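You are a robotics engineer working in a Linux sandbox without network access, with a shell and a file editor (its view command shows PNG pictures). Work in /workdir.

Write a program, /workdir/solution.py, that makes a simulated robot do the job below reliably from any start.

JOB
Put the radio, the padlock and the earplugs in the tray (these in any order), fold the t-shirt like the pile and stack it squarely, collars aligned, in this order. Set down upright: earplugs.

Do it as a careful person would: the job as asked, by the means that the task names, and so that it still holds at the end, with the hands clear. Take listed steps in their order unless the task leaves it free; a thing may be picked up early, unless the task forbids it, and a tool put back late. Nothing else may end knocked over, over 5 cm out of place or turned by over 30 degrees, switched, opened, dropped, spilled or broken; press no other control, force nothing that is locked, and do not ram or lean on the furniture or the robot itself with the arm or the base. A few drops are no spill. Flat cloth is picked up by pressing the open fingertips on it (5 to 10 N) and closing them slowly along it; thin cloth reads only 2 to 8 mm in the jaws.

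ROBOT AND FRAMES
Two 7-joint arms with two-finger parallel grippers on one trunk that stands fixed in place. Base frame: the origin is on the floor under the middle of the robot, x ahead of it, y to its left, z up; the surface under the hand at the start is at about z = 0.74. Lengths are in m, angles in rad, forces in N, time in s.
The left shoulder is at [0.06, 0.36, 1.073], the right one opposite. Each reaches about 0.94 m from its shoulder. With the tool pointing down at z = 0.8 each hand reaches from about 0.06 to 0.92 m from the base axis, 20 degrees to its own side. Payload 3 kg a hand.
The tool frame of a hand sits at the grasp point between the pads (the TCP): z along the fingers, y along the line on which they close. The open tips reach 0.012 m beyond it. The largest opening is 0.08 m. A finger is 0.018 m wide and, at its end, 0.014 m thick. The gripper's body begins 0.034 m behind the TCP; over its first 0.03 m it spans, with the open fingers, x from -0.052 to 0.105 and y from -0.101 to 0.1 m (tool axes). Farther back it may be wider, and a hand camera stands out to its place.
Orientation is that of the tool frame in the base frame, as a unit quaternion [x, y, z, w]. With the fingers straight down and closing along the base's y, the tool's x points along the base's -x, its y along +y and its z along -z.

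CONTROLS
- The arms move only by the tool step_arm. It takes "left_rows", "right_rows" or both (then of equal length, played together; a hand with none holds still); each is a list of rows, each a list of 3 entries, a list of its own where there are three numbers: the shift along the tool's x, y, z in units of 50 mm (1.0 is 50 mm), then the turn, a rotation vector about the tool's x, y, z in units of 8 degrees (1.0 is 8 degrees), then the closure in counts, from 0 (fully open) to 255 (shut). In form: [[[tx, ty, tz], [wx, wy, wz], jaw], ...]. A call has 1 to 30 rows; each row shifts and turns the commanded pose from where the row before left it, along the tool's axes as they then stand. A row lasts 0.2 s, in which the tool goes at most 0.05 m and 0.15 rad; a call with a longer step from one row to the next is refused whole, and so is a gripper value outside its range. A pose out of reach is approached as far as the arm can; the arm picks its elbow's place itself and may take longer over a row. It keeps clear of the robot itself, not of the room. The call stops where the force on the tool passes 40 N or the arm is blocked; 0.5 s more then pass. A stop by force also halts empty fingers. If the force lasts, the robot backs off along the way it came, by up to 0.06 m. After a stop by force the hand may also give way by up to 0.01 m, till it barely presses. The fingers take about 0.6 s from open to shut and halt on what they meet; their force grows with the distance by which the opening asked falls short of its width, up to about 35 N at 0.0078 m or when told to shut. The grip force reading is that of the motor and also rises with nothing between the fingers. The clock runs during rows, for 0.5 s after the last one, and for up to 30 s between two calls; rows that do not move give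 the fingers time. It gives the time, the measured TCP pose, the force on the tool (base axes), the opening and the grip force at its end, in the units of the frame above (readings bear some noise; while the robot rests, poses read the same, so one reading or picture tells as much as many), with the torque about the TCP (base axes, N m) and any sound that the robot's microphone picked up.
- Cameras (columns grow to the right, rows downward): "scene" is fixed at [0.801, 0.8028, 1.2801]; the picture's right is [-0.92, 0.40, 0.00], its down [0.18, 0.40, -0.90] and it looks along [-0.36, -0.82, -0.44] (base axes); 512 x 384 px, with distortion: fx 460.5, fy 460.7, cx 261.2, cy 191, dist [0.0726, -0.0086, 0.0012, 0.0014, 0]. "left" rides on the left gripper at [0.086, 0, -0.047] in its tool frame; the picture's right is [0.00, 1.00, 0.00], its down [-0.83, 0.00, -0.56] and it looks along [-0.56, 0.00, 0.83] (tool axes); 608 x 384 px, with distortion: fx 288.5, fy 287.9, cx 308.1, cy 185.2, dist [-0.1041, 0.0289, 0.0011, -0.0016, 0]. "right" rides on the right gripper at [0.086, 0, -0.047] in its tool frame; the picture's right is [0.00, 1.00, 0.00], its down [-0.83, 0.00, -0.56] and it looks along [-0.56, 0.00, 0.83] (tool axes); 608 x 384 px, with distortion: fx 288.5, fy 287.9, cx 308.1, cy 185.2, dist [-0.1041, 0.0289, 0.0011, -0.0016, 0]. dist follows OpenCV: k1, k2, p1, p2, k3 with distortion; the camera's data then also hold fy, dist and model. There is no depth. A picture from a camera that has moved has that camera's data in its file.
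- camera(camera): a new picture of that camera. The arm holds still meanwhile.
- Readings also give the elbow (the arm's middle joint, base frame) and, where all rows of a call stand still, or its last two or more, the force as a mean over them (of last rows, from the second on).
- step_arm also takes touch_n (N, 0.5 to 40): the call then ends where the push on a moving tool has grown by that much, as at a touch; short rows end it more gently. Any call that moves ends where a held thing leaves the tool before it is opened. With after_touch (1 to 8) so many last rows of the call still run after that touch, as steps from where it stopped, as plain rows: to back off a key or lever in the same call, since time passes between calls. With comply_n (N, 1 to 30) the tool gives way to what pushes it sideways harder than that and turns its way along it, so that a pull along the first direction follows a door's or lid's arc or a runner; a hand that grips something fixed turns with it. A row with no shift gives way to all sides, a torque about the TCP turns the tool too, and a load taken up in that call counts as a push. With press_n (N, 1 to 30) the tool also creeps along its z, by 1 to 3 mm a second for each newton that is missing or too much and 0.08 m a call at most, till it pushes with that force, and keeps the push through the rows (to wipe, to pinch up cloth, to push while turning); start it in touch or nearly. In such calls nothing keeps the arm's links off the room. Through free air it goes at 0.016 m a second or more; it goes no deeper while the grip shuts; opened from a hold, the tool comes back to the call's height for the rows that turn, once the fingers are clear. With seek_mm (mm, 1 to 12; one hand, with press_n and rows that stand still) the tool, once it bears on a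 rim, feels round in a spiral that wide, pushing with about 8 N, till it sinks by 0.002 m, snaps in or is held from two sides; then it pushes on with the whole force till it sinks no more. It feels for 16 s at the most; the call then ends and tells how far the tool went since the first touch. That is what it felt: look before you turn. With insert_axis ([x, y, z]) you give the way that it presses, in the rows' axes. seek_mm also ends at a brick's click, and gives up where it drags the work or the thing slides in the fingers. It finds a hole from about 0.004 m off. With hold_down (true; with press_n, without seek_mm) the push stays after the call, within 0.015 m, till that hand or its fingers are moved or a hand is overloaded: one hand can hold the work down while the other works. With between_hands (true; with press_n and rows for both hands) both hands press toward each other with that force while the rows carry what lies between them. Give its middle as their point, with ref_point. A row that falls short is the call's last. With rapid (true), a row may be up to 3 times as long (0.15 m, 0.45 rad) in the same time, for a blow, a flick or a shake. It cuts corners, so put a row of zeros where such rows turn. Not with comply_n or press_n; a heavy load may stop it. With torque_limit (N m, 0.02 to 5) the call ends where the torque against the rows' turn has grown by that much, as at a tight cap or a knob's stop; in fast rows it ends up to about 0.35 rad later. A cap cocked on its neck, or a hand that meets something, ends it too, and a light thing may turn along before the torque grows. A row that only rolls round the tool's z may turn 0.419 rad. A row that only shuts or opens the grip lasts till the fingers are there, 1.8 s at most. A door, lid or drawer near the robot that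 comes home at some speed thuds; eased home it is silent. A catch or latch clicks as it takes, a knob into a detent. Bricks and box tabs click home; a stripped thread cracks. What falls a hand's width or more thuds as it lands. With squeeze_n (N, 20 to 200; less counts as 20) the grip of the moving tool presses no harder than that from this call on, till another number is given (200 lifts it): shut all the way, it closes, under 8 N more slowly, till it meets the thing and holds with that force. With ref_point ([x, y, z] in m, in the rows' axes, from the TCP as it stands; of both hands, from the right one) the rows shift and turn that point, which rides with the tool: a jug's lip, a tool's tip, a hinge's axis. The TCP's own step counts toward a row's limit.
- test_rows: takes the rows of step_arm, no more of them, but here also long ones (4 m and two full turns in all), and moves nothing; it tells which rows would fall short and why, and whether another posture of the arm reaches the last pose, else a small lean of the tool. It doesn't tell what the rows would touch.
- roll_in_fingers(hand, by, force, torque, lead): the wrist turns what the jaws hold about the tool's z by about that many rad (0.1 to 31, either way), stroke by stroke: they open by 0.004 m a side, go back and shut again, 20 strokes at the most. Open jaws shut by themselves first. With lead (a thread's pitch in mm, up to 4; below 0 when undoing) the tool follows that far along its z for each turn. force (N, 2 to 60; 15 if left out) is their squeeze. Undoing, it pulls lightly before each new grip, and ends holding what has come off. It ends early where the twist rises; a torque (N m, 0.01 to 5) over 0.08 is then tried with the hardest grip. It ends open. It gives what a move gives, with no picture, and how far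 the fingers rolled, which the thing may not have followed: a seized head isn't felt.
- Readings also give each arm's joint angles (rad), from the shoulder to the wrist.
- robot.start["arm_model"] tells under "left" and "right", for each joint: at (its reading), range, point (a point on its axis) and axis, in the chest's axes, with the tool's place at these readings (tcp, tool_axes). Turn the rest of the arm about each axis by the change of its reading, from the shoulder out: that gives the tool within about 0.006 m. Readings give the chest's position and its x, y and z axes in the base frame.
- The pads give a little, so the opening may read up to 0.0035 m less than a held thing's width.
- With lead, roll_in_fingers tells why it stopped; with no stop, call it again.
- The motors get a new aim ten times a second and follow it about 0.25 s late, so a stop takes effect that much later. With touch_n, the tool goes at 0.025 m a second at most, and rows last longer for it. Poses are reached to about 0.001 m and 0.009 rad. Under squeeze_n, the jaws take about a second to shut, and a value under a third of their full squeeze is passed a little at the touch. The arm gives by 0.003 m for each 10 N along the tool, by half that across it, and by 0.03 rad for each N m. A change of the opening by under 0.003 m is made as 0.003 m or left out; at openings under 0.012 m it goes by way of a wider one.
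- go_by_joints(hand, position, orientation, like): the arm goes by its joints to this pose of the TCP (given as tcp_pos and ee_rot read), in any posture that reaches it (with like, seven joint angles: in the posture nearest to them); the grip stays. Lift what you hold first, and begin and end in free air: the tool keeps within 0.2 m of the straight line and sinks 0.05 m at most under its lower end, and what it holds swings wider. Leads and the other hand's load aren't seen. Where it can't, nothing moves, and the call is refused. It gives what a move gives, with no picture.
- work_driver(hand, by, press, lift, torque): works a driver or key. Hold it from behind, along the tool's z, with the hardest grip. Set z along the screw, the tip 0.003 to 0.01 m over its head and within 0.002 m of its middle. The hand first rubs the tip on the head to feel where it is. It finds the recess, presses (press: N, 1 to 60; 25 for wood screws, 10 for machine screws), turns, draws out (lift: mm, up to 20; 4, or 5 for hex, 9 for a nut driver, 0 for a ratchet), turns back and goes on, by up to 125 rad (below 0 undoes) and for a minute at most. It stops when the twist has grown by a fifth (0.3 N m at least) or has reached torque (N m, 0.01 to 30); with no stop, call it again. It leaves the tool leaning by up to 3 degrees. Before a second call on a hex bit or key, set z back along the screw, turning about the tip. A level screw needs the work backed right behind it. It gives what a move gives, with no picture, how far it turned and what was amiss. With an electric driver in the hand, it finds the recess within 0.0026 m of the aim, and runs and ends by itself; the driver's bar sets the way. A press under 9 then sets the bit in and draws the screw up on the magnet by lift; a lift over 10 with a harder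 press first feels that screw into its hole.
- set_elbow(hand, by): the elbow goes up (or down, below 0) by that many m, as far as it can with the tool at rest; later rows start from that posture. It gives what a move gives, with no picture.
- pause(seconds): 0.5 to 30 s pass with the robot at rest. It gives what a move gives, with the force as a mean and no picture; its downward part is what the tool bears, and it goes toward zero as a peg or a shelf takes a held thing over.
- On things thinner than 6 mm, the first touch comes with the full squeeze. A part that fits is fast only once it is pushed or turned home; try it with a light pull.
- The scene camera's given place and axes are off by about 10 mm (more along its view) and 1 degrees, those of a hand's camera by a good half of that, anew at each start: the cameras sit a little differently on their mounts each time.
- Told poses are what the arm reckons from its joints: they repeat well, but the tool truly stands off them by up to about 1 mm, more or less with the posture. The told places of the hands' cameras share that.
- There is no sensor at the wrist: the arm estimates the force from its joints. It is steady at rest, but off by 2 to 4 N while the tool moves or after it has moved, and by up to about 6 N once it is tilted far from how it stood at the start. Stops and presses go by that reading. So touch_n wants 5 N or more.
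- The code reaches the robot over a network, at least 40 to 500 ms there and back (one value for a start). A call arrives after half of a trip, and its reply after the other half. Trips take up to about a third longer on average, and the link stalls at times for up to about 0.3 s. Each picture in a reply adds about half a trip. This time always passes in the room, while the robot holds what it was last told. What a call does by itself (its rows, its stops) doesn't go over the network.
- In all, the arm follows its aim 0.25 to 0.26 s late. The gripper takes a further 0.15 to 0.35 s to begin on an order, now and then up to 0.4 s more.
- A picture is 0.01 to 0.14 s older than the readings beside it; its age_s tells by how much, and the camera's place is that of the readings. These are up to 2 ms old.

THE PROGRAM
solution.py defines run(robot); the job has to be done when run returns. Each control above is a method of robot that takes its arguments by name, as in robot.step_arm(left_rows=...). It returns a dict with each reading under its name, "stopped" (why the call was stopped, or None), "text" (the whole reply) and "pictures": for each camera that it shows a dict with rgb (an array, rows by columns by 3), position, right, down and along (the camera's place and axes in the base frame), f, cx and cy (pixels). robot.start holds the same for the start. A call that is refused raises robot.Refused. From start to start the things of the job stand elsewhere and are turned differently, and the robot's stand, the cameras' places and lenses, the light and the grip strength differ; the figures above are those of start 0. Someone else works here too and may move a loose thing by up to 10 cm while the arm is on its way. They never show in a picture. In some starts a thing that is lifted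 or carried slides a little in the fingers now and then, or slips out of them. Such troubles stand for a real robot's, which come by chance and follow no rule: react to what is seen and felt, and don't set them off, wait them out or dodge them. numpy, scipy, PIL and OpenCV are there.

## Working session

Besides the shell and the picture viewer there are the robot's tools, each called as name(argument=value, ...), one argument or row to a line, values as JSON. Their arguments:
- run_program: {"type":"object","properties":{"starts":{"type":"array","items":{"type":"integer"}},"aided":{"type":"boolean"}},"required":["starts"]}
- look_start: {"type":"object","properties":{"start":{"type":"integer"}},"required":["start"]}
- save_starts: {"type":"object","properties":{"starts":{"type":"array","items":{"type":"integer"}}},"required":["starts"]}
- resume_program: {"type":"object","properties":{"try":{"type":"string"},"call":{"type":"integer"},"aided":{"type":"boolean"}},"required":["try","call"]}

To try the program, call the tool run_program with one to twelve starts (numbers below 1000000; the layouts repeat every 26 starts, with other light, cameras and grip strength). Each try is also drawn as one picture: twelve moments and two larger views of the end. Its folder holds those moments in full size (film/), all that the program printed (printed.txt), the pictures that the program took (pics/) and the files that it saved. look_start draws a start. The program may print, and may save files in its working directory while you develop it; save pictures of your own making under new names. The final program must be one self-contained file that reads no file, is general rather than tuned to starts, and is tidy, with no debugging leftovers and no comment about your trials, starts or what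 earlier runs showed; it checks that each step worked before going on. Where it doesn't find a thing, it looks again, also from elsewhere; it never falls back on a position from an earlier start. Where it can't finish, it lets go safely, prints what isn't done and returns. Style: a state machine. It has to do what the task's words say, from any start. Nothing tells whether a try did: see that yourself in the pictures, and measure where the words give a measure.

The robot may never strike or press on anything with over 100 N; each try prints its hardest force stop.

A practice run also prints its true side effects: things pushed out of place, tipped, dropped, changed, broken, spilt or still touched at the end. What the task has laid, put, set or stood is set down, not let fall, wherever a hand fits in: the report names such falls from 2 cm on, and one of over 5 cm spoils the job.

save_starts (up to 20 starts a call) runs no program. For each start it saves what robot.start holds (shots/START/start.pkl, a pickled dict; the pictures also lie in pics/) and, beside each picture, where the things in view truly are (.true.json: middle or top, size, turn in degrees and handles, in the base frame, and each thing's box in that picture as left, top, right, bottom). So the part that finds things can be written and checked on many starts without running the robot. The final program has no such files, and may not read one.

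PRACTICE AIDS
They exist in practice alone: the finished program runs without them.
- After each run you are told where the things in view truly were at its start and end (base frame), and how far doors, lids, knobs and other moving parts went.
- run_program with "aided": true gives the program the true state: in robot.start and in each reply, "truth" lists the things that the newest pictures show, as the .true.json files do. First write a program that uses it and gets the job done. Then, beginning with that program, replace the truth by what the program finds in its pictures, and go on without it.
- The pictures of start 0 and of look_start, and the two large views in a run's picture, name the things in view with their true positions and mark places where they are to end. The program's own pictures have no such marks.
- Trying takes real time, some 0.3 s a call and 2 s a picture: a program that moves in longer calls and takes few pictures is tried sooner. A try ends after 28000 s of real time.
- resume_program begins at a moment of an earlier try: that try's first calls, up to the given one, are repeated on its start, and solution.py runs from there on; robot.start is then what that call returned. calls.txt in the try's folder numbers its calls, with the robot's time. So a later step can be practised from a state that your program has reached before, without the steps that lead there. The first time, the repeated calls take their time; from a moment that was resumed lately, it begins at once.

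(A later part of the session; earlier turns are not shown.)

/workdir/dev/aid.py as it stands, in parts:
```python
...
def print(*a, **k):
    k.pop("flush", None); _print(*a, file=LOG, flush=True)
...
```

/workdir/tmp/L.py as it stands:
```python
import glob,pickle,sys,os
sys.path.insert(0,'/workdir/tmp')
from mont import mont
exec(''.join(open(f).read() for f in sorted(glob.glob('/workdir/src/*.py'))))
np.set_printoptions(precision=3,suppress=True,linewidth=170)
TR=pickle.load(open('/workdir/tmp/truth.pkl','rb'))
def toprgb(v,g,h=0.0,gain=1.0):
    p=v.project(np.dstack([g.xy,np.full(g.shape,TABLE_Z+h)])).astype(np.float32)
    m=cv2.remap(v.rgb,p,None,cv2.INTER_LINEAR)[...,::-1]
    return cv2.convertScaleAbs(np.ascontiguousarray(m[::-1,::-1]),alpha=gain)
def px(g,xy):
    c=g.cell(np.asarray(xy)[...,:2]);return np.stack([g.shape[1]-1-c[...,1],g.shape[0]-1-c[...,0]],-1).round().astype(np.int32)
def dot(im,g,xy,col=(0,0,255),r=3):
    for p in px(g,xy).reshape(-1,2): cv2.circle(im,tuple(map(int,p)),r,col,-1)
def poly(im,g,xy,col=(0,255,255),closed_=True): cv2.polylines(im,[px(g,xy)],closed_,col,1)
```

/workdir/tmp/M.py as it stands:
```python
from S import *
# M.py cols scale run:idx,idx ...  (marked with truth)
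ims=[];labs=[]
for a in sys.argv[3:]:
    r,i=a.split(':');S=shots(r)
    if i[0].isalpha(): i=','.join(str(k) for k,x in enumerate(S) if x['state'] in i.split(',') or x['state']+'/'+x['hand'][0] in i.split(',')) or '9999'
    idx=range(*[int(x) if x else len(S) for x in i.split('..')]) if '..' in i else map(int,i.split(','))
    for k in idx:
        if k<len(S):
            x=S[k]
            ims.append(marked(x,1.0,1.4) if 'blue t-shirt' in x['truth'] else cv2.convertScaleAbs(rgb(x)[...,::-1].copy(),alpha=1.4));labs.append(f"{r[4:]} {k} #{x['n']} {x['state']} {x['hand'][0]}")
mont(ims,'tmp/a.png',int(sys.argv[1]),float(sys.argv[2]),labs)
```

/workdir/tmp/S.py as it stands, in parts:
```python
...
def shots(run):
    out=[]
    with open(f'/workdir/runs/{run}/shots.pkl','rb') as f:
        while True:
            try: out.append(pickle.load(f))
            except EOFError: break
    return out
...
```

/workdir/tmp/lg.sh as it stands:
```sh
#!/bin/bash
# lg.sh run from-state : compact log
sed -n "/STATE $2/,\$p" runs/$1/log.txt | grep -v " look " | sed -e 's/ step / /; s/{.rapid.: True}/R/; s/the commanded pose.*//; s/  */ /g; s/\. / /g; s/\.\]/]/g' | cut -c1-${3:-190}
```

```bash
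cd /workdir && cat src/e_items.py; tmp/lg.sh 010_start12 read_shirt 170
```

```text
# ---------------------------------------------------------------- planning how a thing goes into the tray

class Transfer:
    """One thing's way from where it lies to where it is set down."""

    ENTRY, HOVER = 0.18, 0.12

    def __init__(self, kind, box, hand, grasp):
        self.kind, self.box, self.hand, self.grasp = kind, box, hand, grasp
        self.twist, self.goal, self.floor = 0.0, None, 0.0

    @property
    def opening(self):
        return min(0.08, 2 * self.kind.half[1] + 0.022)

    def holding(self, box):
        """The hand's pose that holds the thing level in this grasp when the thing is at that box."""
        return pose(box.point(*self.box.local(self.grasp[:2])), self.grasp[2] - TABLE_Z,
                    self.grasp[3] + box.angle - self.box.angle, self.grasp[4])

    def fingers(self, p, opening):
        """The room that the fingers take near their tips."""
        return Solid(p[:2], p[3], (0.011 + 0.03 * abs(p[4]), opening / 2 + 0.02), 0.0)

    def above(self, height, walls):
        """A pose above the grasp, the farther off a near wall the higher it is."""
        off = sum(normal * np.clip(0.2 + offset - self.grasp[:2] @ normal, 0, height - 0.08) for normal, offset in walls)
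        return raised(np.r_[self.grasp[:2] + off, self.grasp[2:]], height)

    def descent(self):
        return [raised(self.grasp, self.kind.height + 0.04), raised(self.grasp, self.kind.height + 0.022)]

    def carry(self, solids):
        """The lift and the way to above the goal, no higher than what is in between demands."""
        end = self.holding(self.goal)
        line = np.linspace(self.grasp[:2], end[:2], 40)
        over = [s.height for s in solids if s.distance(line).min() < 0.03 + self.kind.half[0] + self.kind.tail]
        height = self.grasp[2] - TABLE_Z + max(over + [0.01]) + 0.011
        return [raised(self.grasp, height), raised(end, height)]

    def landing(self):
        return self.holding(self.goal) + (0, 0, self.floor, 0, 0, 0)


def grasps(body, hand, kind, box, solids):
    """Ways for a hand to take a thing, most convenient first, each with the arm's state when it holds."""
    arm, options = body.arms[hand], []
    bearing = angle_of(box.centre - arm.shoulder[:2])
    long = kind.half[0] > 0.04
    for yaw in arm.yaws(box.centre, box.angle, math.pi if kind.tail else math.pi / 4):
        facing = Solid(box.centre, box.angle if kind.tail else yaw, box.half, box.height)
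        for pitch, roll, shift in itertools.product((0.0, -0.2, 0.13, -0.4), (0.0, -0.17, 0.17) if long else (0.0,),
                                                    (0.0, -0.022) if long else (0.0,)):
            way = Transfer(kind, facing, hand, pose(box.point(shift, 0), kind.grasp + 0.025 * abs(roll), yaw, pitch, roll))
            if arm.fits(way.grasp[:3], way.grasp, ()):
                crowding = min([box_gap(way.fingers(way.grasp, way.opening), s) for s in solids] + [0.01])
                cost = 0.15 * abs(yaw - bearing) + 4 * abs(pitch) + 12 * abs(roll) + 40 * abs(shift) - 100 * crowding
                options.append((cost, way))
    hard = [s for s in solids if s.height < 0.06]
    away = sum(normal @ left_of(heading(bearing)) for normal, offset in body.walls
               if arm.shoulder[:2] @ normal - offset < 0.4)
    for _, way in sorted(options, key=lambda o: o[0])[:40]:
        entry, path = way.above(way.ENTRY, body.walls), [way.above(way.HOVER, body.walls), *way.descent(), way.grasp]
        for way.twist in (0.6 * np.sign(away), np.sign(away)) if abs(away) > 0.3 else (0.0,):
            joints = body.posture(hand, entry, way.twist, solids)
            room, state = (-1, None) if joints is None else body.foresee(hand, path, (entry, joints), False, hard)
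            if room > 0.008:
                yield way, state


def tray_slots(body, way, tray, contents, table):
    """Places in the tray with room for the thing and the fingers; the handiest corner is kept for last."""
    kind, arm, slots = way.kind, body.arms[way.hand], []
    inner = Solid(tray.centre, tray.angle, tray.half - TRAY_WALL - 0.003, 0)
    places = np.array([tray.point(*o) for o in itertools.product(np.arange(-0.07, 0.071, 0.005), repeat=2)])
    handiest = max(rectangle(tray.centre, tray.angle, inner.half - 0.035), key=lambda c: c @ (table.left - table.inward))
    for quarter in range(-3, 4):
        angle = way.box.angle + wrap(tray.angle - way.box.angle, QUARTER) + quarter * QUARTER
        box = Solid((0, 0), angle, kind.half, kind.height)
        hold = way.holding(box)
        if not np.isclose(arm.yaws(tray.centre, hold[3]), hold[3]).any():
            continue
        shapes = kind.whole(box), way.fingers(hold, 2 * kind.half[1] + 0.012)
        rim = np.concatenate([np.linspace(s.corners, np.roll(s.corners, 1, 0), 5).reshape(-1, 2) for s in shapes])
        points = places[:, None] + rim
        room = np.min([-inner.distance(points)] + [s.distance(points) for s in contents], (0, 2))
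        middles = places + shapes[0].centre
        packing = np.linalg.norm(middles - handiest, axis=1) + np.abs(tray.local(middles)).max(1)
        kept = np.linalg.norm(points[:, :len(rim) // 2] - handiest, axis=-1).min(1)
        packing -= 5 * np.maximum(0.04 - kept, 0) if kind.tail else 0
        score = 25 * np.minimum(room, 0.011 if kind.tail else 0.016) + packing - 0.006 * abs(quarter)
        allowed = (room > 0.003) & arm.fits(np.c_[places, np.zeros(len(places))] + hold[:3], hold, body.walls)
        for _ in range(3):
            if allowed.any():
                best = np.argmax(np.where(allowed, score, -1))
                slots.append((score[best], Solid(places[best], angle, kind.half, kind.height)))
                allowed &= (places - places[best]) @ table.left > 0.008
    return [box for _, box in sorted(slots, key=lambda s: -s[0])]


def handover_spots(way, table, solids, shoulders):
    """Free places on the table, those that both hands reach best first."""
    places = np.array([table.place(deep, table.across(way.box.centre) + across)
                       for deep in np.arange(0.07, 0.3, 0.02) for across in np.arange(-0.6, 0.6, 0.02)])
    places = places[np.min([s.distance(places) for s in solids], 0) > 0.075]
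    reach = np.linalg.norm(places - shoulders[OTHER[way.hand]][:2], axis=1)
    cost = 3 * np.maximum(reach - 0.68, 0) + np.linalg.norm(places - way.box.centre, axis=1)
    return [Solid(places[i], way.box.angle, way.kind.half, way.kind.height) for i in np.argsort(cost)[:12] if reach[i] < 0.75]


def workable(body, way, state, goals, floor, solids):
    """Give the transfer the first of these goals that the arm can serve; tell whether there was one."""
    way.floor = floor
    for way.goal in goals[:12]:
        path = way.carry(solids) + [way.landing(), raised(way.landing(), way.HOVER)]
        if body.foresee(way.hand, path, state, False, [s for s in solids if s.height < 0.06])[0] > 0.008:
            return True
    return False
STATE read_shirt after #56 cpu 11.1
edge 0.23990666318505294 middle (0.027780178113870457, np.float64(0.32979949776708894))
 #57 [115.3|162] go_b n= {'hand': 'left'} l:[0.42 0.4 1.08] g79.9 F[1 2 0] r:[ 0.496 -0.383 0.86 ] g55.4 F[-0 0 0] 
 #58 [116.6|164] n=2 r:[ 0.497 -0.383 0.91 ] g55.4 F[ 0 2 -1] 
 #59 [119.3|167] go_b n= {'hand': 'right'} l:[0.42 0.4 1.08] g79.9 F[-0 0 0] r:[0.477 0.073 1.04 ] g55.4 F[ 1 -0 -1] 
 SHIRT heap [[0.167, 0.069, 0.002], [0.232, 0.018, 0.004], [0.23, -0.039, 0.001], [0.193, 0.137, 0.001], [0.343, 0.017, 0.009]] open 0.18 top 0.828 None
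tip [0.411 0.146] [ 0.952 -0.306] centre [0.483 0.052] [0.483 0.052]
 #61 [122.3|170] n=7 R r:[0.411 0.145 0.8 ] g30.4 F[ 0 -0 0] 
 #62 [123.7|175] n=2 r:[0.411 0.146 0.76 ] g30.4 F[-1 0 0] 
 #63 [132.4|258] n=11 {'press_n': 7} r:[0.41 0.147 0.756] g7.7 F[-0 0 8] 
 #64 [136.2|291] n=15 R r:[ 0.385 -0.22 0.818] g4.7 F[-1 1 -1] 
STATE second after #64 cpu 11.4
 #65 [138.4|311] n=6 R l:[0.504 0.051 0.958] g79.9 F[-1 0 -0] 
 SHIRT towed [[0.181, -0.168, 0.002], [0.178, -0.078, 0.004], [0.215, -0.03, 0.001], [0.142, -0.197, 0.064], [0.086, -0.002, 0.008]] open 0.18 top 0.834 None
tip [ 0.474 -0.03 ] [-0.992 0.123]
 #67 [141.3|337] n=6 R l:[ 0.463 -0.03 0.801] g28.1 F[ 0 0 -1] 
 #68 [142.5|348] n=2 l:[ 0.463 -0.029 0.761] g28.1 F[0 0 0] 
 #69 [147.0|389] n=11 {'press_n': 7} l:[ 0.463 -0.029 0.758] g2.5 F[-0 0 7] 
 #70 [150.3|422] n=12 R l:[0.406 0.227 1.166] g2.5 F[ 0 -1 -0] r:[ 0.411 -0.223 1.17 ] g4.7 F[ 1 1 -1] 
 #71 [152.9|446] n=4 {'touch_n': 5} l:[0.407 0.261 1.169] g2.5 F[-1 -3 -1] r:[ 0.41 -0.258 1.17 ] g4.5 F[ 0 4 -0] stopped in row 3 (left hand): the force on the tool chan
span 0.5189094593666288
 #72 [156.2|477] n=12 R l:[0.71 0.256 0.792] g2.5 F[-0 -1 -0] r:[ 0.71 -0.249 0.791] g4.3 F[-1 3 -0] 
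 #73 [157.6|490] n=3 l:[0.71 0.257 0.794] g30.6 F[0 1 0] r:[ 0.71 -0.25 0.794] g30.4 F[ 1 -0 -1] 
STATE hem after #73 cpu 11.8
 #74 [159.0|495] n=2 l:[0.709 0.256 0.87 ] g30.6 F[ 1 -0 -1] r:[ 0.709 -0.25 0.869] g30.4 F[ 0 -0 -0] 
 #75 [161.4|498] n=6 R l:[0.56 0.172 1.159] g79.9 F[-0 0 -2] r:[ 0.562 -0.167 1.16 ] g79.9 F[-0 1 0] 
 SHIRT laid [[0.184, -0.216, 0.002], [0.218, 0.112, 0.002], [0.483, 0.193, 0.007], [0.462, -0.243, 0.016], [0.36, -0.021, 0.006]] open 0.62 top 0.777 None
box [ 0.593 -0.052] [0.317 0.349] -0.08116447017292946
 #78 [165.0|503] n=7 R l:[0.468 0.108 0.801] g27.9 F[ 0 1 -0] r:[ 0.444 -0.19 0.8 ] g28.3 F[0 1 0] 
 #79 [166.2|507] n=2 l:[0.468 0.109 0.76 ] g27.9 F[1 1 0] r:[ 0.445 -0.19 0.76 ] g28.3 F[-0 1 1] 
 #80 [169.3|528] n=11 {'press_n': 7} l:[0.483 0.108 0.754] g3.4 F[-1 0 6] r:[ 0.459 -0.192 0.755] g2.3 F[-2 -1 8] 
 #81 [172.7|553] n=9 R l:[0.561 0.141 1.237] g3.4 F[-1 0 -1] r:[ 0.559 -0.135 1.236] g2.3 F[ 0 -0 -0] 
 #82 [175.1|566] n=3 {'touch_n': 5} l:[0.56 0.169 1.239] g3.4 F[ 0 -1 -1] r:[ 0.561 -0.165 1.239] g2.2 F[-0 1 0] stopped in row 3 (right hand): the force on the tool chan
span 0.3338007494429374
 #83 [178.3|583] n=8 R l:[0.88 0.167 1.232] g3.1 F[ 0 -2 -2] r:[ 0.88 -0.159 1.231] g2.2 F[ 0 -1 -4] 
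 #84 [181.4|599] n=7 R l:[0.76 0.165 1.05 ] g2.9 F[ 0 0 -2] r:[ 0.761 -0.158 1.048] g2.2 F[-0 1 1] 
 #85 [185.4|621] n=12 R l:[0.409 0.165 0.762] g2.9 F[-1 -0 -0] r:[ 0.409 -0.16 0.764] g2.2 F[2 0 1] 
 #86 [186.8|628] n=3 l:[0.409 0.165 0.765] g29.9 F[ 0 -0 0] r:[ 0.41 -0.16 0.768] g30.1 F[ 0 0 -1] 
STATE sides after #86 cpu 12.3
 #87 [188.2|635] n=3 l:[0.409 0.165 0.869] g29.9 F[ 1 1 -2] r:[ 0.41 -0.161 0.869] g30.1 F[ 1 0 -1] 
 #88 [190.4|638] n=6 R l:[0.559 0.171 1.16 ] g79.7 F[ 1 3 -1] r:[ 0.561 -0.168 1.16 ] g79.9 F[ 0 1 -1] 
 SHIRT flat [[0.172, -0.171, 0.002], [0.152, 0.168, 0.004], [0.493, 0.169, 0.001], [0.503, -0.164, 0.009], [0.61, 0.029, 0.005]] open 0.9 top 0.771 None
box [0.63 0.012] [0.472 0.35 ] 0.039481045141784916 area 0.165764
STATE fold_sides after #90 cpu 12.7
 #91 [192.7|642] n=1 l:[0.559 0.171 1.161] g79.7 F[ 1 2 -3] r:[ 0.561 -0.168 1.16 ] g79.9 F[-0 2 0] 
 #92 [193.7|642] n=1 R l:[0.56 0.172 1.161] g79.7 F[-0 0 -2] r:[ 0.561 -0.168 1.16 ] g79.9 F[ 0 1 -1] 
 SHIRT before left [[0.172, -0.171, 0.002], [0.152, 0.168, 0.004], [0.493, 0.169, 0.001], [0.503, -0.164, 0.009], [0.61, 0.029, 0.005]] open 0.9 top 0.771 None
fold left 0.39644688048556154 0.17377648458930747
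fold right 0.02035251443450518 0.14876281506602307
 #95 [198.1|649] n=12 R l:[0.783 0.204 0.802] g26.3 F[0 1 0] r:[ 0.421 -0.159 0.8 ] g25.9 F[-0 -0 0] 
 #96 [199.3|651] n=2 l:[0.783 0.206 0.758] g26.3 F[-1 2 -1] r:[ 0.422 -0.158 0.76 ] g25.9 F[-1 0 1] 
 #97 [202.4|670] n=11 {'press_n': 7} l:[0.784 0.193 0.754] g4.9 F[2 2 7] r:[ 0.422 -0.146 0.755] g3.4 F[ 0 -3 7] 
 #98 [205.8|692] n=12 l:[0.789 0.05 0.759] g4.9 F[ 1 0 -0] r:[ 0.415 -0.028 0.762] g3.2 F[-0 -0 1] 
 #100 [207.7|706] n=3 l:[0.789 0.05 0.763] g29.9 F[ 2 1 -1] r:[ 0.415 -0.027 0.765] g30.2 F[-1 0 -2] 
STATE fold_sides after #100 cpu 13.1
 #101 [209.3|713] n=3 l:[0.789 0.05 0.87 ] g29.9 F[-0 0 -2] r:[ 0.415 -0.027 0.87 ] g30.2 F[ 0 0 -1] 
 #102 [212.6|715] n=11 R l:[0.56 0.172 1.161] g79.9 F[-1 2 -1] r:[ 0.56 -0.169 1.161] g79.9 F[-0 1 -0] 
 SHIRT before right [[0.149, -0.04, 0.024], [0.17, 0.18, 0.008], [0.543, 0.112, 0.016], [0.465, -0.164, 0.009], [0.612, 0.007, 0.003]] open 0.69 top 0.774 None
fold left 0.03608679048227796 0.1508870555757658
fold right 0.3645131501027882 0.17327715559254273
 #105 [217.0|721] n=12 R l:[0.422 0.168 0.801] g25.6 F[1 2 0] r:[ 0.767 -0.168 0.803] g25.9 F[-1 0 0] 
 #106 [219.0|727] n=2 l:[0.425 0.168 0.759] g25.6 F[-0 0 -1] r:[ 0.765 -0.169 0.758] g25.9 F[ 0 0 -1] 
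 #107 [222.0|743] n=11 {'press_n': 7} l:[0.426 0.156 0.754] g2.9 F[1 2 5] r:[ 0.767 -0.156 0.755] g2.5 F[ 1 -2 6] 
 #108 [225.3|764] n=12 l:[0.429 0.033 0.761] g2.9 F[ 0 0 -1] r:[ 0.759 -0.015 0.76 ] g2.5 F[-0 -0 3] 
 #110 [227.2|776] n=3 l:[0.428 0.033 0.765] g29.9 F[-0 2 -1] r:[ 0.759 -0.016 0.762] g30.4 F[-0 0 -0] 
STATE half after #110 cpu 13.5
 #111 [229.4|784] n=3 l:[0.429 0.033 0.87 ] g29.9 F[ 0 1 -1] r:[ 0.759 -0.016 0.869] g30.4 F[ 0 -0 -1] 
 #112 [232.6|786] n=11 R l:[0.561 0.172 1.16 ] g79.9 F[ 1 2 -1] r:[ 0.562 -0.168 1.161] g79.9 F[1 1 0] 
 SHIRT strip [[0.15, -0.05, 0.024], [0.177, 0.04, 0.025], [0.541, 0.105, 0.022], [0.488, -0.08, 0.022], [0.614, 0.003, 0.003]] open 0.53 top 0.778 None
box [0.631 0.006] [0.476 0.211] -0.022397431968407138 area 0.09701599999999999
 #115 [236.8|791] n=7 R l:[0.413 0.072 0.801] g30.6 F[-2 -1 -1] r:[ 0.411 -0.052 0.801] g29.9 F[-0 1 1] 
 #116 [238.0|795] n=2 l:[0.416 0.075 0.758] g30.6 F[-1 1 1] r:[ 0.413 -0.051 0.76 ] g29.7 F[-0 -0 5] 
 #117 [241.1|816] n=11 {'press_n': 7} l:[0.431 0.074 0.757] g4.1 F[-2 2 8] r:[ 0.428 -0.052 0.759] g3.4 F[-2 -0 8] 
 #118 [246.4|850] n=24 l:[0.7 0.068 0.839] g2.9 F[ 0 0 -5] r:[ 0.696 -0.059 0.84 ] g2.9 F[ 0 -1 -2] stopped in row 23 (left hand): the arm was blocked (arm near the other
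CARRY FELL SHORT
 #120 [248.3|862] n=3 l:[0.698 0.066 0.846] g29.9 F[-1 0 0] r:[ 0.695 -0.057 0.847] g29.9 F[ 1 -0 -1] 
STATE stack after #120 cpu 13.9
 #121 [249.5|867] n=1 l:[0.698 0.066 0.87 ] g29.9 F[-1 2 -1] r:[ 0.694 -0.057 0.87 ] g29.9 F[0 1 0] 
 #122 [251.7|869] n=6 R l:[0.559 0.173 1.161] g79.9 F[-1 -0 -2] r:[ 0.561 -0.167 1.16 ] g79.6 F[0 1 0] 
 SHIRT half [[0.512, -0.052, 0.03], [0.48, 0.03, 0.023], [0.463, 0.097, 0.02], [0.405, -0.085, 0.02], [0.53, -0.009, 0.004]] open 0.29 top 0.798 None
box [0.658 0.004] [0.258 0.222] -0.022638398443618972 area 0.052724
 #125 [255.5|874] go_b n= {'hand': 'right'} l:[0.559 0.172 1.16 ] g79.9 F[-0 2 -4] r:[ 0.421 -0.4 1.08 ] g79.6 F[1 1 0] 
 #126 [257.9|877] n=7 R l:[0.547 0.007 0.8 ] g47.9 F[ 1 1 -1] 
 #127 [259.1|880] n=2 l:[0.546 0.006 0.76 ] g47.9 F[ 0 0 -2] 
 #128 [262.1|901] n=11 {'press_n': 8} l:[0.57 0.005 0.756] g6.1 F[-2 2 9] 
 #129 [265.4|930] n=12 l:[0.682 0.006 1.042] g4.7 F[-0 2 -1] 
 SHIRT lifted [[0.446, -0.037, 0.076], [0.48, 0.073, 0.066], [0.393, 0.04, 0.021], [0.436, -0.067, 0.049], [0.495, -0.012, 0.072]] open 0.13 top 1.052 None
 #131 [270.4|965] n=18 R l:[0.718 0.463 1.047] g4.3 F[ 0 1 -1] 
 SHIRT over pile [[0.485, 0.49, 0.075], [0.424, 0.379, 0.071], [0.514, 0.396, 0.021], [0.468, 0.521, 0.05], [0.439, 0.48, 0.073]] open 0.13 top 1.055 None
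 #133 [275.3|1004] n=18 l:[0.495 0.459 0.808] g4.3 F[ 1 1 -1] 
 #135 [277.2|1019] n=3 l:[0.495 0.459 0.812] g44.5 F[-1 -1 -1] 
 #136 [279.6|1028] n=7 l:[0.495 0.46 0.94 ] g44.5 F[-0 -1 -2] 
 #139 [282.9|1033] go_b n= {'hand': 'left'} l:[0.595 0.472 1.07 ] g44.5 F[-1 1 -0] r:[ 0.42 -0.4 1.08] g79.6 F[ 1 0 -0] 
 SHIRT end [[0.462, 0.504, 0.056], [0.421, 0.384, 0.043], [0.506, 0.393, 0.019], [0.455, 0.528, 0.049], [0.438, 0.463, 0.043]] open 0.25 top 0.856 None
{'name': 'blue t-shirt', 'centre': [0.627, 0.455, 0.802], 'corners': [[0.492, 0.496, 0.806], [0.604, 0.352, 0.793], [0.753, 0.399, 0.77], [0.738, 0.549, 0.795]], 'top_z':
```

```bash
cd /workdir && export PYTHONPATH=$PYTHONPATH:tmp && tmp/lg.sh 012_start12 half 260 | head -60; python3 - <<'E'
from S import *
for r in ('011_start12','012_start12','013_start12'):
    print(r,[(i,x['state'],x['hand'],x['n']) for i,x in enumerate(shots(r))])
E
```

```text
STATE half after #110 cpu 0.7
 #111 [228.6|23] n=3 l:[0.429 0.034 0.869] g29.9 F[-0 0 -0] r:[ 0.759 -0.016 0.87 ] g30.4 F[ 0 0 -1] 
 #112 [231.8|28] n=11 R l:[0.56 0.172 1.16 ] g79.9 F[-1 1 -1] r:[ 0.561 -0.168 1.161] g79.9 F[0 1 0] 
 SHIRT strip [[0.15, -0.05, 0.024], [0.177, 0.04, 0.025], [0.541, 0.105, 0.022], [0.488, -0.08, 0.022], [0.614, 0.003, 0.003]] open 0.53 top 0.778 None
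 #115 [235.3|34] n=7 R l:[0.829 0.078 0.802] g30.6 F[-0 1 0] r:[ 0.826 -0.077 0.802] g29.9 F[0 0 0] 
 #116 [236.5|39] n=2 l:[0.83 0.079 0.763] g30.2 F[-0 -1 5] r:[ 0.825 -0.076 0.763] g29.5 F[-1 0 5] 
 #117 [239.6|61] n=11 {'press_n': 7} l:[0.817 0.079 0.76 ] g2.3 F[1 1 7] r:[ 0.811 -0.076 0.761] g2.5 F[ 0 -1 6] 
 #118 [244.4|99] n=20 l:[0.411 0.094 0.771] g2.3 F[-2 0 -0] r:[ 0.408 -0.07 0.771] g2.3 F[1 1 3] 
 SHIRT down [[0.154, -0.049, 0.023], [0.18, 0.035, 0.02], [0.251, 0.105, 0.011], [0.299, -0.07, 0.014], [0.198, 0.007, 0.033]] open 0.27 top 0.785 None
 #120 [247.1|122] n=3 l:[0.412 0.094 0.776] g30.4 F[ 0 0 -1] r:[ 0.408 -0.07 0.774] g30.4 F[-1 0 -1] 
STATE stack after #120 cpu 1.1
 #121 [248.7|136] n=3 l:[0.411 0.094 0.87 ] g30.4 F[ 0 2 -2] r:[ 0.409 -0.071 0.869] g30.4 F[-2 -0 -0] 
 #122 [251.7|144] n=6 R l:[0.559 0.171 1.161] g79.9 F[-1 1 -2] r:[ 0.562 -0.168 1.159] g79.9 F[-0 0 0] 
 SHIRT half [[0.155, -0.047, 0.026], [0.18, 0.031, 0.024], [0.253, 0.102, 0.012], [0.301, -0.07, 0.013], [0.193, 0.01, 0.034]] open 0.26 top 0.804 None
truth {'name': 'blue t-shirt', 'centre': [0.503, 0.007, 0.756], 'corners': [[0.386, -0.067, 0.743], [0.592, -0.118, 0.752], [0.604, 0.111, 0.763], [0.407, 0.108, 0.766]], 'top_z': 0.804, 'own_corners': [[0.395, -0.045, 0.766], [0.42, 0.033, 0.764], [0.492, 0.1
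 #125 [254.6|150] n=4 R r:[ 0.32 -0.169 1.099] g79.9 F[ 0 -0 -0] 
packet [0.497 0.005] [0.254 0.225] 1.5323537296176573 [0.495 0.005] [0.551 0.014]
 #127 [258.1|153] n=6 R l:[0.497 0.006 0.8 ] g79.9 F[ 1 0 -1] 
 #128 [259.3|160] n=2 l:[0.497 0.005 0.763] g79.9 F[0 2 2] 
 #129 [265.3|222] n=26 {'press_n': 4} l:[0.497 0.004 0.761] g79.9 F[-0 1 5] 
 #130 [266.9|234] n=3 l:[0.496 0.005 0.868] g79.9 F[-1 1 -3] 
 #131 [268.5|242] n=4 R l:[0.499 0.054 1.039] g79.9 F[ 1 -0 -2] 
packet [0.501 0.006] [0.242 0.239] 1.681453782657213 [0.491 0.002] [ 0.444 -0.012]
 SHIRT turned [[0.352, 0.063, 0.021], [0.335, -0.014, 0.021], [0.277, -0.099, 0.013], [0.202, 0.068, 0.012], [0.371, 0.011, 0.007]] open 0.28 top 0.781 None
 #134 [271.5|248] n=4 R l:[0.496 0.047 0.801] g79.9 F[-1 1 -2] 
 #135 [272.7|254] n=2 l:[0.496 0.046 0.763] g79.9 F[-1 1 4] 
 #136 [276.1|286] n=13 {'press_n': 4} l:[0.398 0.272 0.763] g79.9 F[ 1 -1 5] 
 #137 [278.4|298] n=3 l:[0.397 0.272 0.868] g79.9 F[ 0 1 -0] 
 #138 [279.8|299] n=3 R l:[0.428 0.314 1.041] g79.9 F[ 0 1 -3] 
packet [0.399 0.23 ] [0.253 0.237] 1.6319443238627978 [0.39 0.223] [0.341 0.215]
 SHIRT slid [[0.257, 0.278, 0.019], [0.233, 0.203, 0.021], [0.167, 0.123, 0.013], [0.108, 0.298, 0.011], [0.27, 0.225, 0.005]] open 0.28 top 0.781 None
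 #140 [282.4|303] n=4 R l:[0.486 0.302 0.8 ] g40.0 F[ 0 2 -1] 
 #141 [283.6|308] n=2 l:[0.486 0.301 0.761] g39.8 F[1 2 5] 
 #142 [286.7|334] n=11 {'press_n': 8} l:[0.474 0.288 0.761] g4.7 F[2 2 8] 
 #143 [287.9|345] n=2 R r:[ 0.39 -0.049 1.1 ] g79.9 F[-1 -0 -1] 
 #144 [289.3|357] n=3 l:[0.482 0.297 0.807] g4.5 F[ 0 2 -2] 
 #145 [291.3|372] n=6 l:[0.553 0.378 0.826] g4.5 F[-1 -0 -1] 
 SHIRT 0.4 [[0.334, 0.358, 0.06], [0.312, 0.299, 0.025], [0.251, 0.214, 0.013], [0.192, 0.377, 0.014], [0.352, 0.32, 0.034]] open 0.27 top 0.833 None
 #147 [293.7|393] n=5 l:[0.612 0.447 0.82 ] g4.5 F[-2 -0 -0] 
 SHIRT 0.7 [[0.392, 0.423, 0.056], [0.367, 0.35, 0.046], [0.308, 0.276, 0.011], [0.239, 0.428, 0.047], [0.408, 0.378, 0.047]] open 0.26 top 0.827 None
 #149 [296.1|420] n=5 l:[0.671 0.515 0.812] g4.7 F[-2 -0 -0] 
 SHIRT 1.0 [[0.45, 0.489, 0.051], [0.422, 0.412, 0.058], [0.358, 0.342, 0.009], [0.295, 0.489, 0.057], [0.461, 0.44, 0.047]] open 0.26 top 0.82 None
 #151 [298.1|437] n=3 l:[0.671 0.516 0.816] g39.4 F[ 1 -0 -1] 
 #152 [300.1|448] n=6 l:[0.671 0.516 0.94 ] g39.6 F[-2 1 -1] 
 #153 [305.0|452] go_b n= {'hand': 'left'} l:[0.602 0.454 1.07 ] g39.6 F[ 1 2 -1] r:[ 0.39 -0.048 1.101] g79.9 F[ 0 -0 -0] 
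 SHIRT end [[0.448, 0.487, 0.052], [0.421, 0.409, 0.059], [0.358, 0.341, 0.008], [0.292, 0.487, 0.057], [0.46, 0.438, 0.044]] open 0.26 top 0.818 None
{'name': 'blue t-shirt', 'centre': [0.577, 0.432, 0.781], 'corners': [[0.482, 0.531, 0.77], [0.485, 0.328, 0.758], [0.702, 0.355, 0.772], [0.684, 0.525, 0.806]], 'top_z': 0.818, 'own_corners': [[0.686, 0.49, 0.792], [0.659, 0.412, 0.799], [0.596, 0.344, 0.748]
011_start12 [(0, 'half', 'left', 113), (1, 'half', 'right', 114), (2, 'half', 'scene', 119), (3, 'half', 'scene', 121), (4, 'stack', 'left', 125), (5, 'stack', 'right', 126), (6, 'stack', 'right', 132), (7, 'stack', 'scene', 133), (8, 'stack', 'right', 135), (9, 'stack', 'scene', 136), (10, 'stack', 'right', 138), (11, 'stack', 'scene', 139), (12, 'stack', 'right', 141), (13, 'stack', 'scene', 142), (14, 'stack', 'left', 146)]
012_start12 [(0, 'half', 'left', 113), (1, 'half', 'right', 114), (2, 'half', 'scene', 119), (3, 'stack', 'left', 123), (4, 'stack', 'right', 124), (5, 'stack', 'right', 126), (6, 'stack', 'left', 132), (7, 'stack', 'right', 133), (8, 'stack', 'left', 139), (9, 'stack', 'right', 146), (10, 'stack', 'right', 148), (11, 'stack', 'right', 150), (12, 'stack', 'left', 154)]
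013_start12 [(0, 'drag', 'left', 139), (1, 'drag', 'right', 145), (2, 'drag', 'right', 147), (3, 'drag', 'right', 149), (4, 'drag', 'right', 151), (5, 'drag', 'left', 155)]
```

```bash
cd /workdir && export PYTHONPATH=$PYTHONPATH:tmp && python3 tmp/M.py 3 0.9 012_start12:3,5,6,8 013_start12:4,5
```

```text
(no output)
```

View /workdir/tmp/a.png

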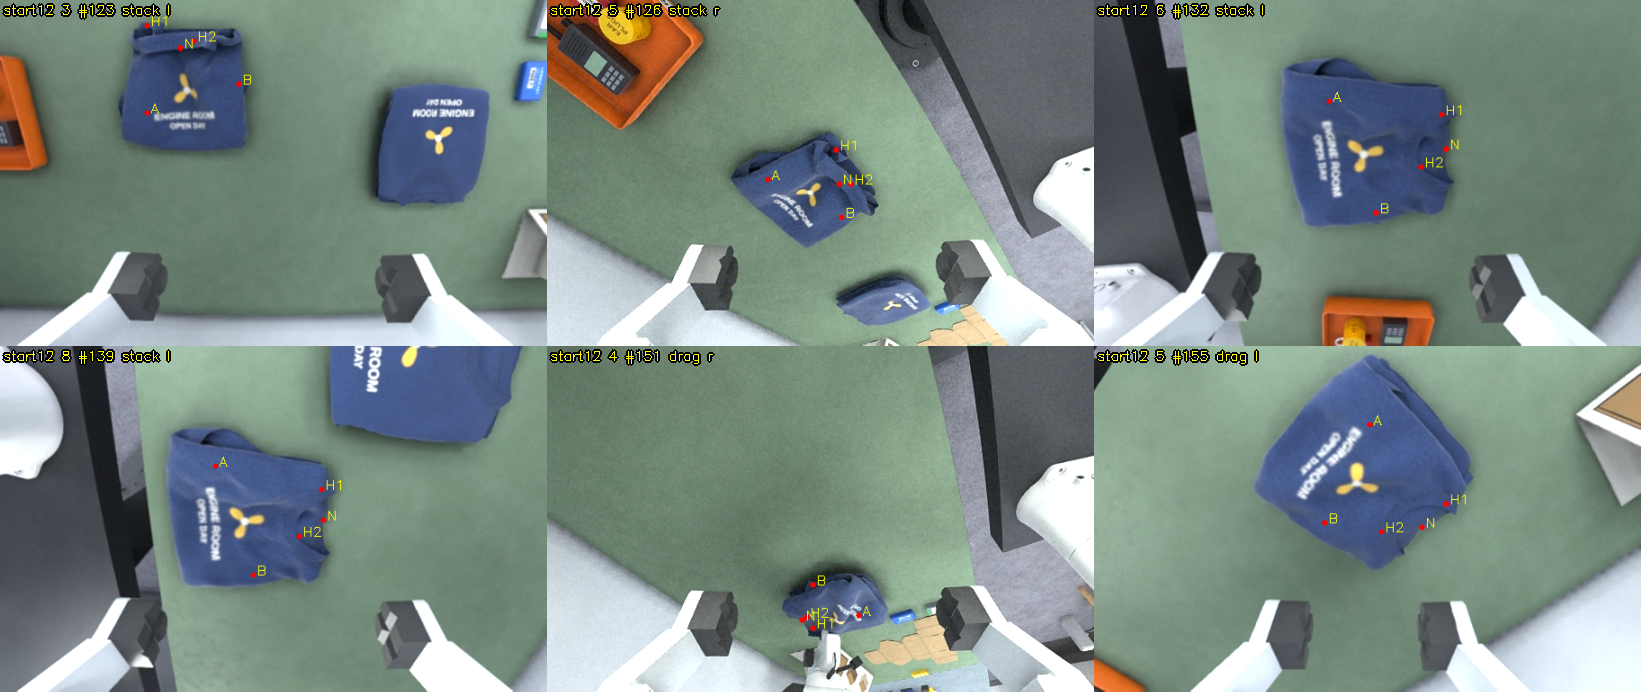

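```bash
cd /workdir && for r in 010_start2 010_start22 010_start9 010_start1 010_start18 009_start2 009_start22; do echo "== $r"; tmp/lg.sh $r second 200 | sed -n '/press_n/,/box/p' | head -14; done
```

```text
== 010_start2
 #69 [130.6|377] n=11 {'press_n': 7} l:[ 0.604 -0.043 0.755] g2.4 F[-3 2 8] 
 #70 [133.7|407] n=12 R l:[0.437 0.225 1.166] g2.4 F[ 0 -3 0] r:[ 0.439 -0.226 1.17 ] g6.3 F[ 2 -1 -2] 
 #71 [135.5|425] n=4 {'touch_n': 5} l:[0.437 0.257 1.168] g2.4 F[-2 -0 2] r:[ 0.439 -0.257 1.171] g0.0 F[-1 -1 0] stopped in row 2 (right hand): the held thing left the tool; the comma
span 0.5146999999999999
 #72 [139.3|459] n=12 R l:[0.738 0.249 0.79 ] g2.4 F[-1 -0 1] r:[ 0.738 -0.25 0.79 ] g0.0 F[ 0 -2 -2] 
 #73 [141.3|473] n=3 l:[0.738 0.249 0.794] g30.4 F[-1 -1 1] r:[ 0.737 -0.25 0.794] g29.9 F[ 0 -2 -3] 
STATE hem after #73 cpu 13.0
 #74 [142.4|479] n=2 l:[0.736 0.249 0.869] g30.4 F[0 0 0] r:[ 0.737 -0.25 0.869] g29.9 F[-0 -3 -4] 
 #75 [145.1|482] n=6 R l:[0.588 0.174 1.16 ] g80.1 F[-1 1 0] r:[ 0.588 -0.165 1.159] g79.9 F[-1 -3 0] 
 SHIRT laid [[0.035, 0.137, 0.006], [0.145, 0.264, 0.002], [0.333, 0.249, 0.013], [-0.019, 0.325, -0.123], [0.117, 0.268, 0.036]] open 0.28 top 0.804 None
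== 010_start22
 #69 [133.0|397] n=11 {'press_n': 7} l:[ 0.591 -0.032 0.754] g4.7 F[-2 1 8] 
 #70 [136.0|427] n=12 R l:[0.409 0.263 1.167] g3.1 F[ 1 -0 -2] r:[ 0.409 -0.185 1.169] g6.2 F[ 0 2 -0] 
 #71 [138.0|451] n=4 {'touch_n': 5} l:[0.41 0.298 1.169] g3.1 F[-1 -1 -2] r:[ 0.409 -0.221 1.17 ] g0.0 F[-0 1 -1] stopped in row 2 (right hand): the held thing left the tool; the comma
span 0.5186
 #72 [141.8|487] n=12 R l:[0.708 0.29 0.789] g3.1 F[ 0 1 -0] r:[ 0.71 -0.212 0.791] g0.0 F[0 2 0] 
 #73 [143.8|501] n=3 l:[0.709 0.29 0.794] g30.2 F[ 1 0 -2] r:[ 0.71 -0.212 0.793] g29.9 F[ 0 2 -0] 
STATE hem after #73 cpu 12.8
 #74 [144.8|502] n=2 l:[0.708 0.29 0.87 ] g30.2 F[-0 1 0] r:[ 0.709 -0.212 0.87 ] g29.9 F[-0 0 -1] 
 #75 [146.7|504] n=6 R l:[0.56 0.22 1.16] g80.1 F[ 0 0 -2] r:[ 0.561 -0.119 1.16 ] g80.1 F[ 0 1 -3] 
 SHIRT laid [[0.084, 0.143, 0.002], [0.182, 0.285, 0.005], [0.368, 0.301, 0.01], [0.016, 0.193, 0.003], [0.127, 0.33, 0.02]] open 0.27 top 0.821 None
== 010_start9
 #67 [125.6|347] n=11 {'press_n': 7} l:[ 0.607 -0.103 0.755] g2.7 F[0 0 7] 
 #68 [128.6|380] n=12 R l:[0.438 0.049 1.167] g2.9 F[ 1 -2 -0] r:[ 0.438 -0.4 1.169] g3.6 F[ 1 2 -2] 
 #69 [130.1|390] n=4 {'touch_n': 5} l:[0.438 0.059 1.168] g2.9 F[-2 -2 1] r:[ 0.439 -0.41 1.169] g3.6 F[-1 3 -1] stopped in row 1 (right hand): the force on the tool changed by as muc
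span 0.46830000000000005
 #70 [133.1|416] n=12 R l:[0.737 0.052 0.792] g2.9 F[-1 -1 2] r:[ 0.738 -0.401 0.792] g3.6 F[-1 2 1] 
 #71 [134.8|431] n=3 l:[0.738 0.052 0.794] g29.8 F[-2 0 2] r:[ 0.738 -0.402 0.795] g30.4 F[ 1 -0 -0] 
STATE hem after #71 cpu 13.0
 #72 [135.9|435] n=2 l:[0.738 0.053 0.87 ] g29.8 F[ 1 0 -0] r:[ 0.738 -0.402 0.869] g30.4 F[-0 0 -1] 
 #73 [137.7|436] n=6 R l:[ 0.586 -0.015 1.159] g79.8 F[ 1 -1 1] r:[ 0.586 -0.354 1.16 ] g80.0 F[-0 0 -1] 
 SHIRT laid [[0.08, -0.38, 0.003], [0.076, -0.045, 0.005], [0.371, 0.038, 0.007], [0.311, -0.437, 0.001], [0.222, -0.174, 0.006]] open 0.64 top 0.775 None
box [ 0.613 -0.207] [0.312 0.347] -0.02618623051541568
 #78 [144.9|473] n=11 {'press_n': 7} l:[ 0.497 -0.055 0.755] g2.1 F[-3 -1 7] r:[ 0.49 -0.354 0.755] g2.5 F[-2 1 7] 
 #79 [147.5|498] n=9 R l:[0.59 0.003 1.236] g2.1 F[-0 -1 -1] r:[ 0.589 -0.274 1.236] g2.3 F[ 0 0 -1] 
 #80 [149.9|512] n=3 {'touch_n': 5} l:[0.589 0.036 1.24 ] g2.1 F[ 1 -3 0] r:[ 0.589 -0.306 1.239] g2.3 F[ 0 5 -1] stopped in row 3 (right hand): the force on the tool changed by as muc
== 010_start1
 #80 [132.1|395] n=11 {'press_n': 7} l:[ 0.597 -0.09 0.755] g2.2 F[0 0 6] 
 #81 [135.1|425] n=12 R l:[0.441 0.139 1.167] g2.2 F[-1 1 0] r:[ 0.44 -0.309 1.17 ] g4.2 F[ 1 2 -1] 
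 #82 [137.9|450] n=4 {'touch_n': 5} l:[0.439 0.182 1.17 ] g2.2 F[-2 -3 1] r:[ 0.439 -0.354 1.169] g4.2 F[ 1 5 -2] stopped in row 3 (left hand): the force on the tool changed by as much
span 0.5357000000000001
 #83 [141.0|487] n=12 R l:[0.739 0.151 0.79 ] g2.2 F[-1 1 -0] r:[ 0.738 -0.323 0.792] g4.2 F[ 1 0 -0] 
 #84 [142.2|498] n=3 l:[0.74 0.152 0.795] g30.2 F[-1 2 -0] r:[ 0.739 -0.322 0.795] g30.2 F[ 1 0 -1] 
STATE hem after #84 cpu 13.1
 #85 [143.9|501] n=2 l:[0.739 0.152 0.87 ] g30.2 F[-2 1 0] r:[ 0.74 -0.321 0.87 ] g30.2 F[-1 1 -1] 
 #86 [146.2|504] n=5 R l:[0.589 0.085 1.159] g79.5 F[-1 1 -1] r:[ 0.588 -0.256 1.16 ] g80.1 F[ 1 1 -0] 
 SHIRT laid [[0.072, -0.306, 0.004], [0.104, 0.021, 0.002], [0.34, 0.158, 0.008], [0.326, -0.34, 0.015], [0.215, -0.088, 0.006]] open 0.63 top 0.77 None
box [ 0.601 -0.131] [0.304 0.351] -0.01509639905398407
 #91 [153.4|532] n=11 {'press_n': 7} l:[0.487 0.022 0.758] g5.0 F[-2 2 6] r:[ 0.483 -0.28 0.755] g3.6 F[-2 1 6] 
 #92 [155.8|551] n=9 R l:[0.588 0.069 1.237] g2.2 F[-1 0 -0] r:[ 0.589 -0.21 1.236] g2.8 F[ 1 1 -2] 
 #93 [158.1|562] n=3 {'touch_n': 5} l:[0.588 0.102 1.239] g2.2 F[-0 -2 -0] r:[ 0.59 -0.243 1.239] g2.8 F[-0 4 -1] stopped in row 3 (right hand): the force on the tool changed by as muc
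== 010_start18
 #67 [127.6|384] n=11 {'press_n': 7} l:[ 0.704 -0.069 0.755] g2.3 F[-1 0 7] 
 #68 [130.4|415] n=11 R l:[0.538 0.119 1.164] g2.1 F[ 0 0 -1] r:[ 0.537 -0.329 1.17 ] g4.2 F[ 0 -0 -2] 
 #69 [132.1|428] n=4 {'touch_n': 5} l:[0.538 0.134 1.167] g2.1 F[ 0 -2 -1] r:[ 0.537 -0.346 1.17 ] g4.2 F[ 0 2 -1] stopped in row 2 (left hand): the force on the tool changed by as much
span 0.4793
 #70 [135.2|462] n=12 R l:[0.838 0.125 0.792] g2.1 F[-0 -2 -1] r:[ 0.839 -0.338 0.793] g4.2 F[ 0 0 -0] 
 #71 [136.4|475] n=3 l:[0.838 0.125 0.794] g30.2 F[ 1 0 -2] r:[ 0.839 -0.338 0.795] g30.2 F[-1 -0 -1] 
STATE hem after #71 cpu 12.9
 #72 [137.5|484] n=2 l:[0.839 0.126 0.87 ] g30.2 F[ 1 -1 -1] r:[ 0.838 -0.338 0.87 ] g30.2 F[-0 -0 -2] 
 #73 [140.1|490] n=6 R l:[0.687 0.064 1.16 ] g80.1 F[ 0 1 -1] r:[ 0.688 -0.276 1.159] g79.6 F[ 1 -0 -1] 
 SHIRT laid [[0.104, -0.295, 0.002], [0.08, 0.037, 0.002], [0.346, 0.161, 0.007], [0.373, -0.283, 0.011], [0.227, -0.071, 0.006]] open 0.63 top 0.773 None
box [ 0.72 -0.103] [0.314 0.351] 0.1072249403559454
 #78 [147.8|523] n=11 {'press_n': 7} l:[0.583 0.035 0.755] g2.9 F[-3 2 7] r:[ 0.616 -0.268 0.754] g2.9 F[-2 -0 6] 
 #79 [150.4|544] n=9 R l:[0.691 0.074 1.235] g2.9 F[-0 2 -2] r:[ 0.688 -0.204 1.236] g2.9 F[-1 -0 -2] 
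 #80 [152.7|557] n=3 {'touch_n': 5} l:[0.69 0.104 1.238] g2.9 F[ 0 -1 -3] r:[ 0.688 -0.234 1.238] g2.9 F[-1 1 -2] stopped in row 3 (left hand): the force on the tool changed by as much
== 009_start2
 #70 [118.1|279] n=3 {'press_n': 6} l:[ 0.601 -0.043 0.758] g29.8 F[-1 1 1] 
 #71 [121.5|311] n=6 {'press_n': 6} l:[ 0.602 -0.044 0.755] g2.6 F[-0 -0 6] 
 #72 [125.5|341] n=13 R l:[0.439 0.233 1.17 ] g2.6 F[-0 -1 2] r:[ 0.439 -0.214 1.169] g3.6 F[ 0 -0 -2] 
 #73 [127.7|355] n=6 {'touch_n': 5} l:[0.44 0.258 1.17 ] g2.6 F[-1 -3 0] r:[ 0.439 -0.238 1.169] g3.4 F[-0 2 -1] stopped in row 2 (right hand): the force on the tool changed by as muc
span 0.4964
 SHIRT taut [[0.057, -0.184, 0.137], [0.054, 0.134, 0.133], [0.057, 0.253, 0.409], [0.069, -0.252, 0.353], [0.044, 0.016, 0.296]] open 0.13 top 1.179
 #75 [131.4|384] n=13 l:[0.756 0.25 0.789] g2.6 F[-1 -3 2] r:[ 0.759 -0.23 0.791] g3.4 F[-1 0 -2] 
 #76 [133.6|397] n=2 l:[0.756 0.251 0.789] g29.6 F[-1 -0 2] r:[ 0.758 -0.23 0.792] g30.4 F[-1 -4 -2] 
STATE hem after #76 cpu 11.1
 #77 [135.6|399] n=3 l:[0.756 0.251 0.9 ] g29.6 F[-2 0 -0] r:[ 0.758 -0.229 0.9 ] g30.4 F[ 1 -1 -2] 
 #78 [137.5|401] n=6 R l:[0.587 0.181 1.159] g79.9 F[-0 0 0] r:[ 0.588 -0.159 1.16 ] g79.9 F[-0 -2 -2] 
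 SHIRT laid [[0.124, -0.191, 0.002], [0.092, 0.125, 0.001], [0.371, 0.26, 0.005], [0.347, -0.225, 0.001], [0.247, 0.036, 0.006]] open 0.63 top 0.771
 #81 [140.3|406] n=7 R l:[0.499 0.118 0.861] g28.2 F[-0 -0 0] r:[ 0.528 -0.161 0.861] g28.1 F[-1 -1 -2] 
 #84 [142.1|410] n=3 l:[0.499 0.12 0.763] g28.2 F[-2 0 2] r:[ 0.528 -0.16 0.762] g28.1 F[-2 -2 -2] 
== 009_start22
```

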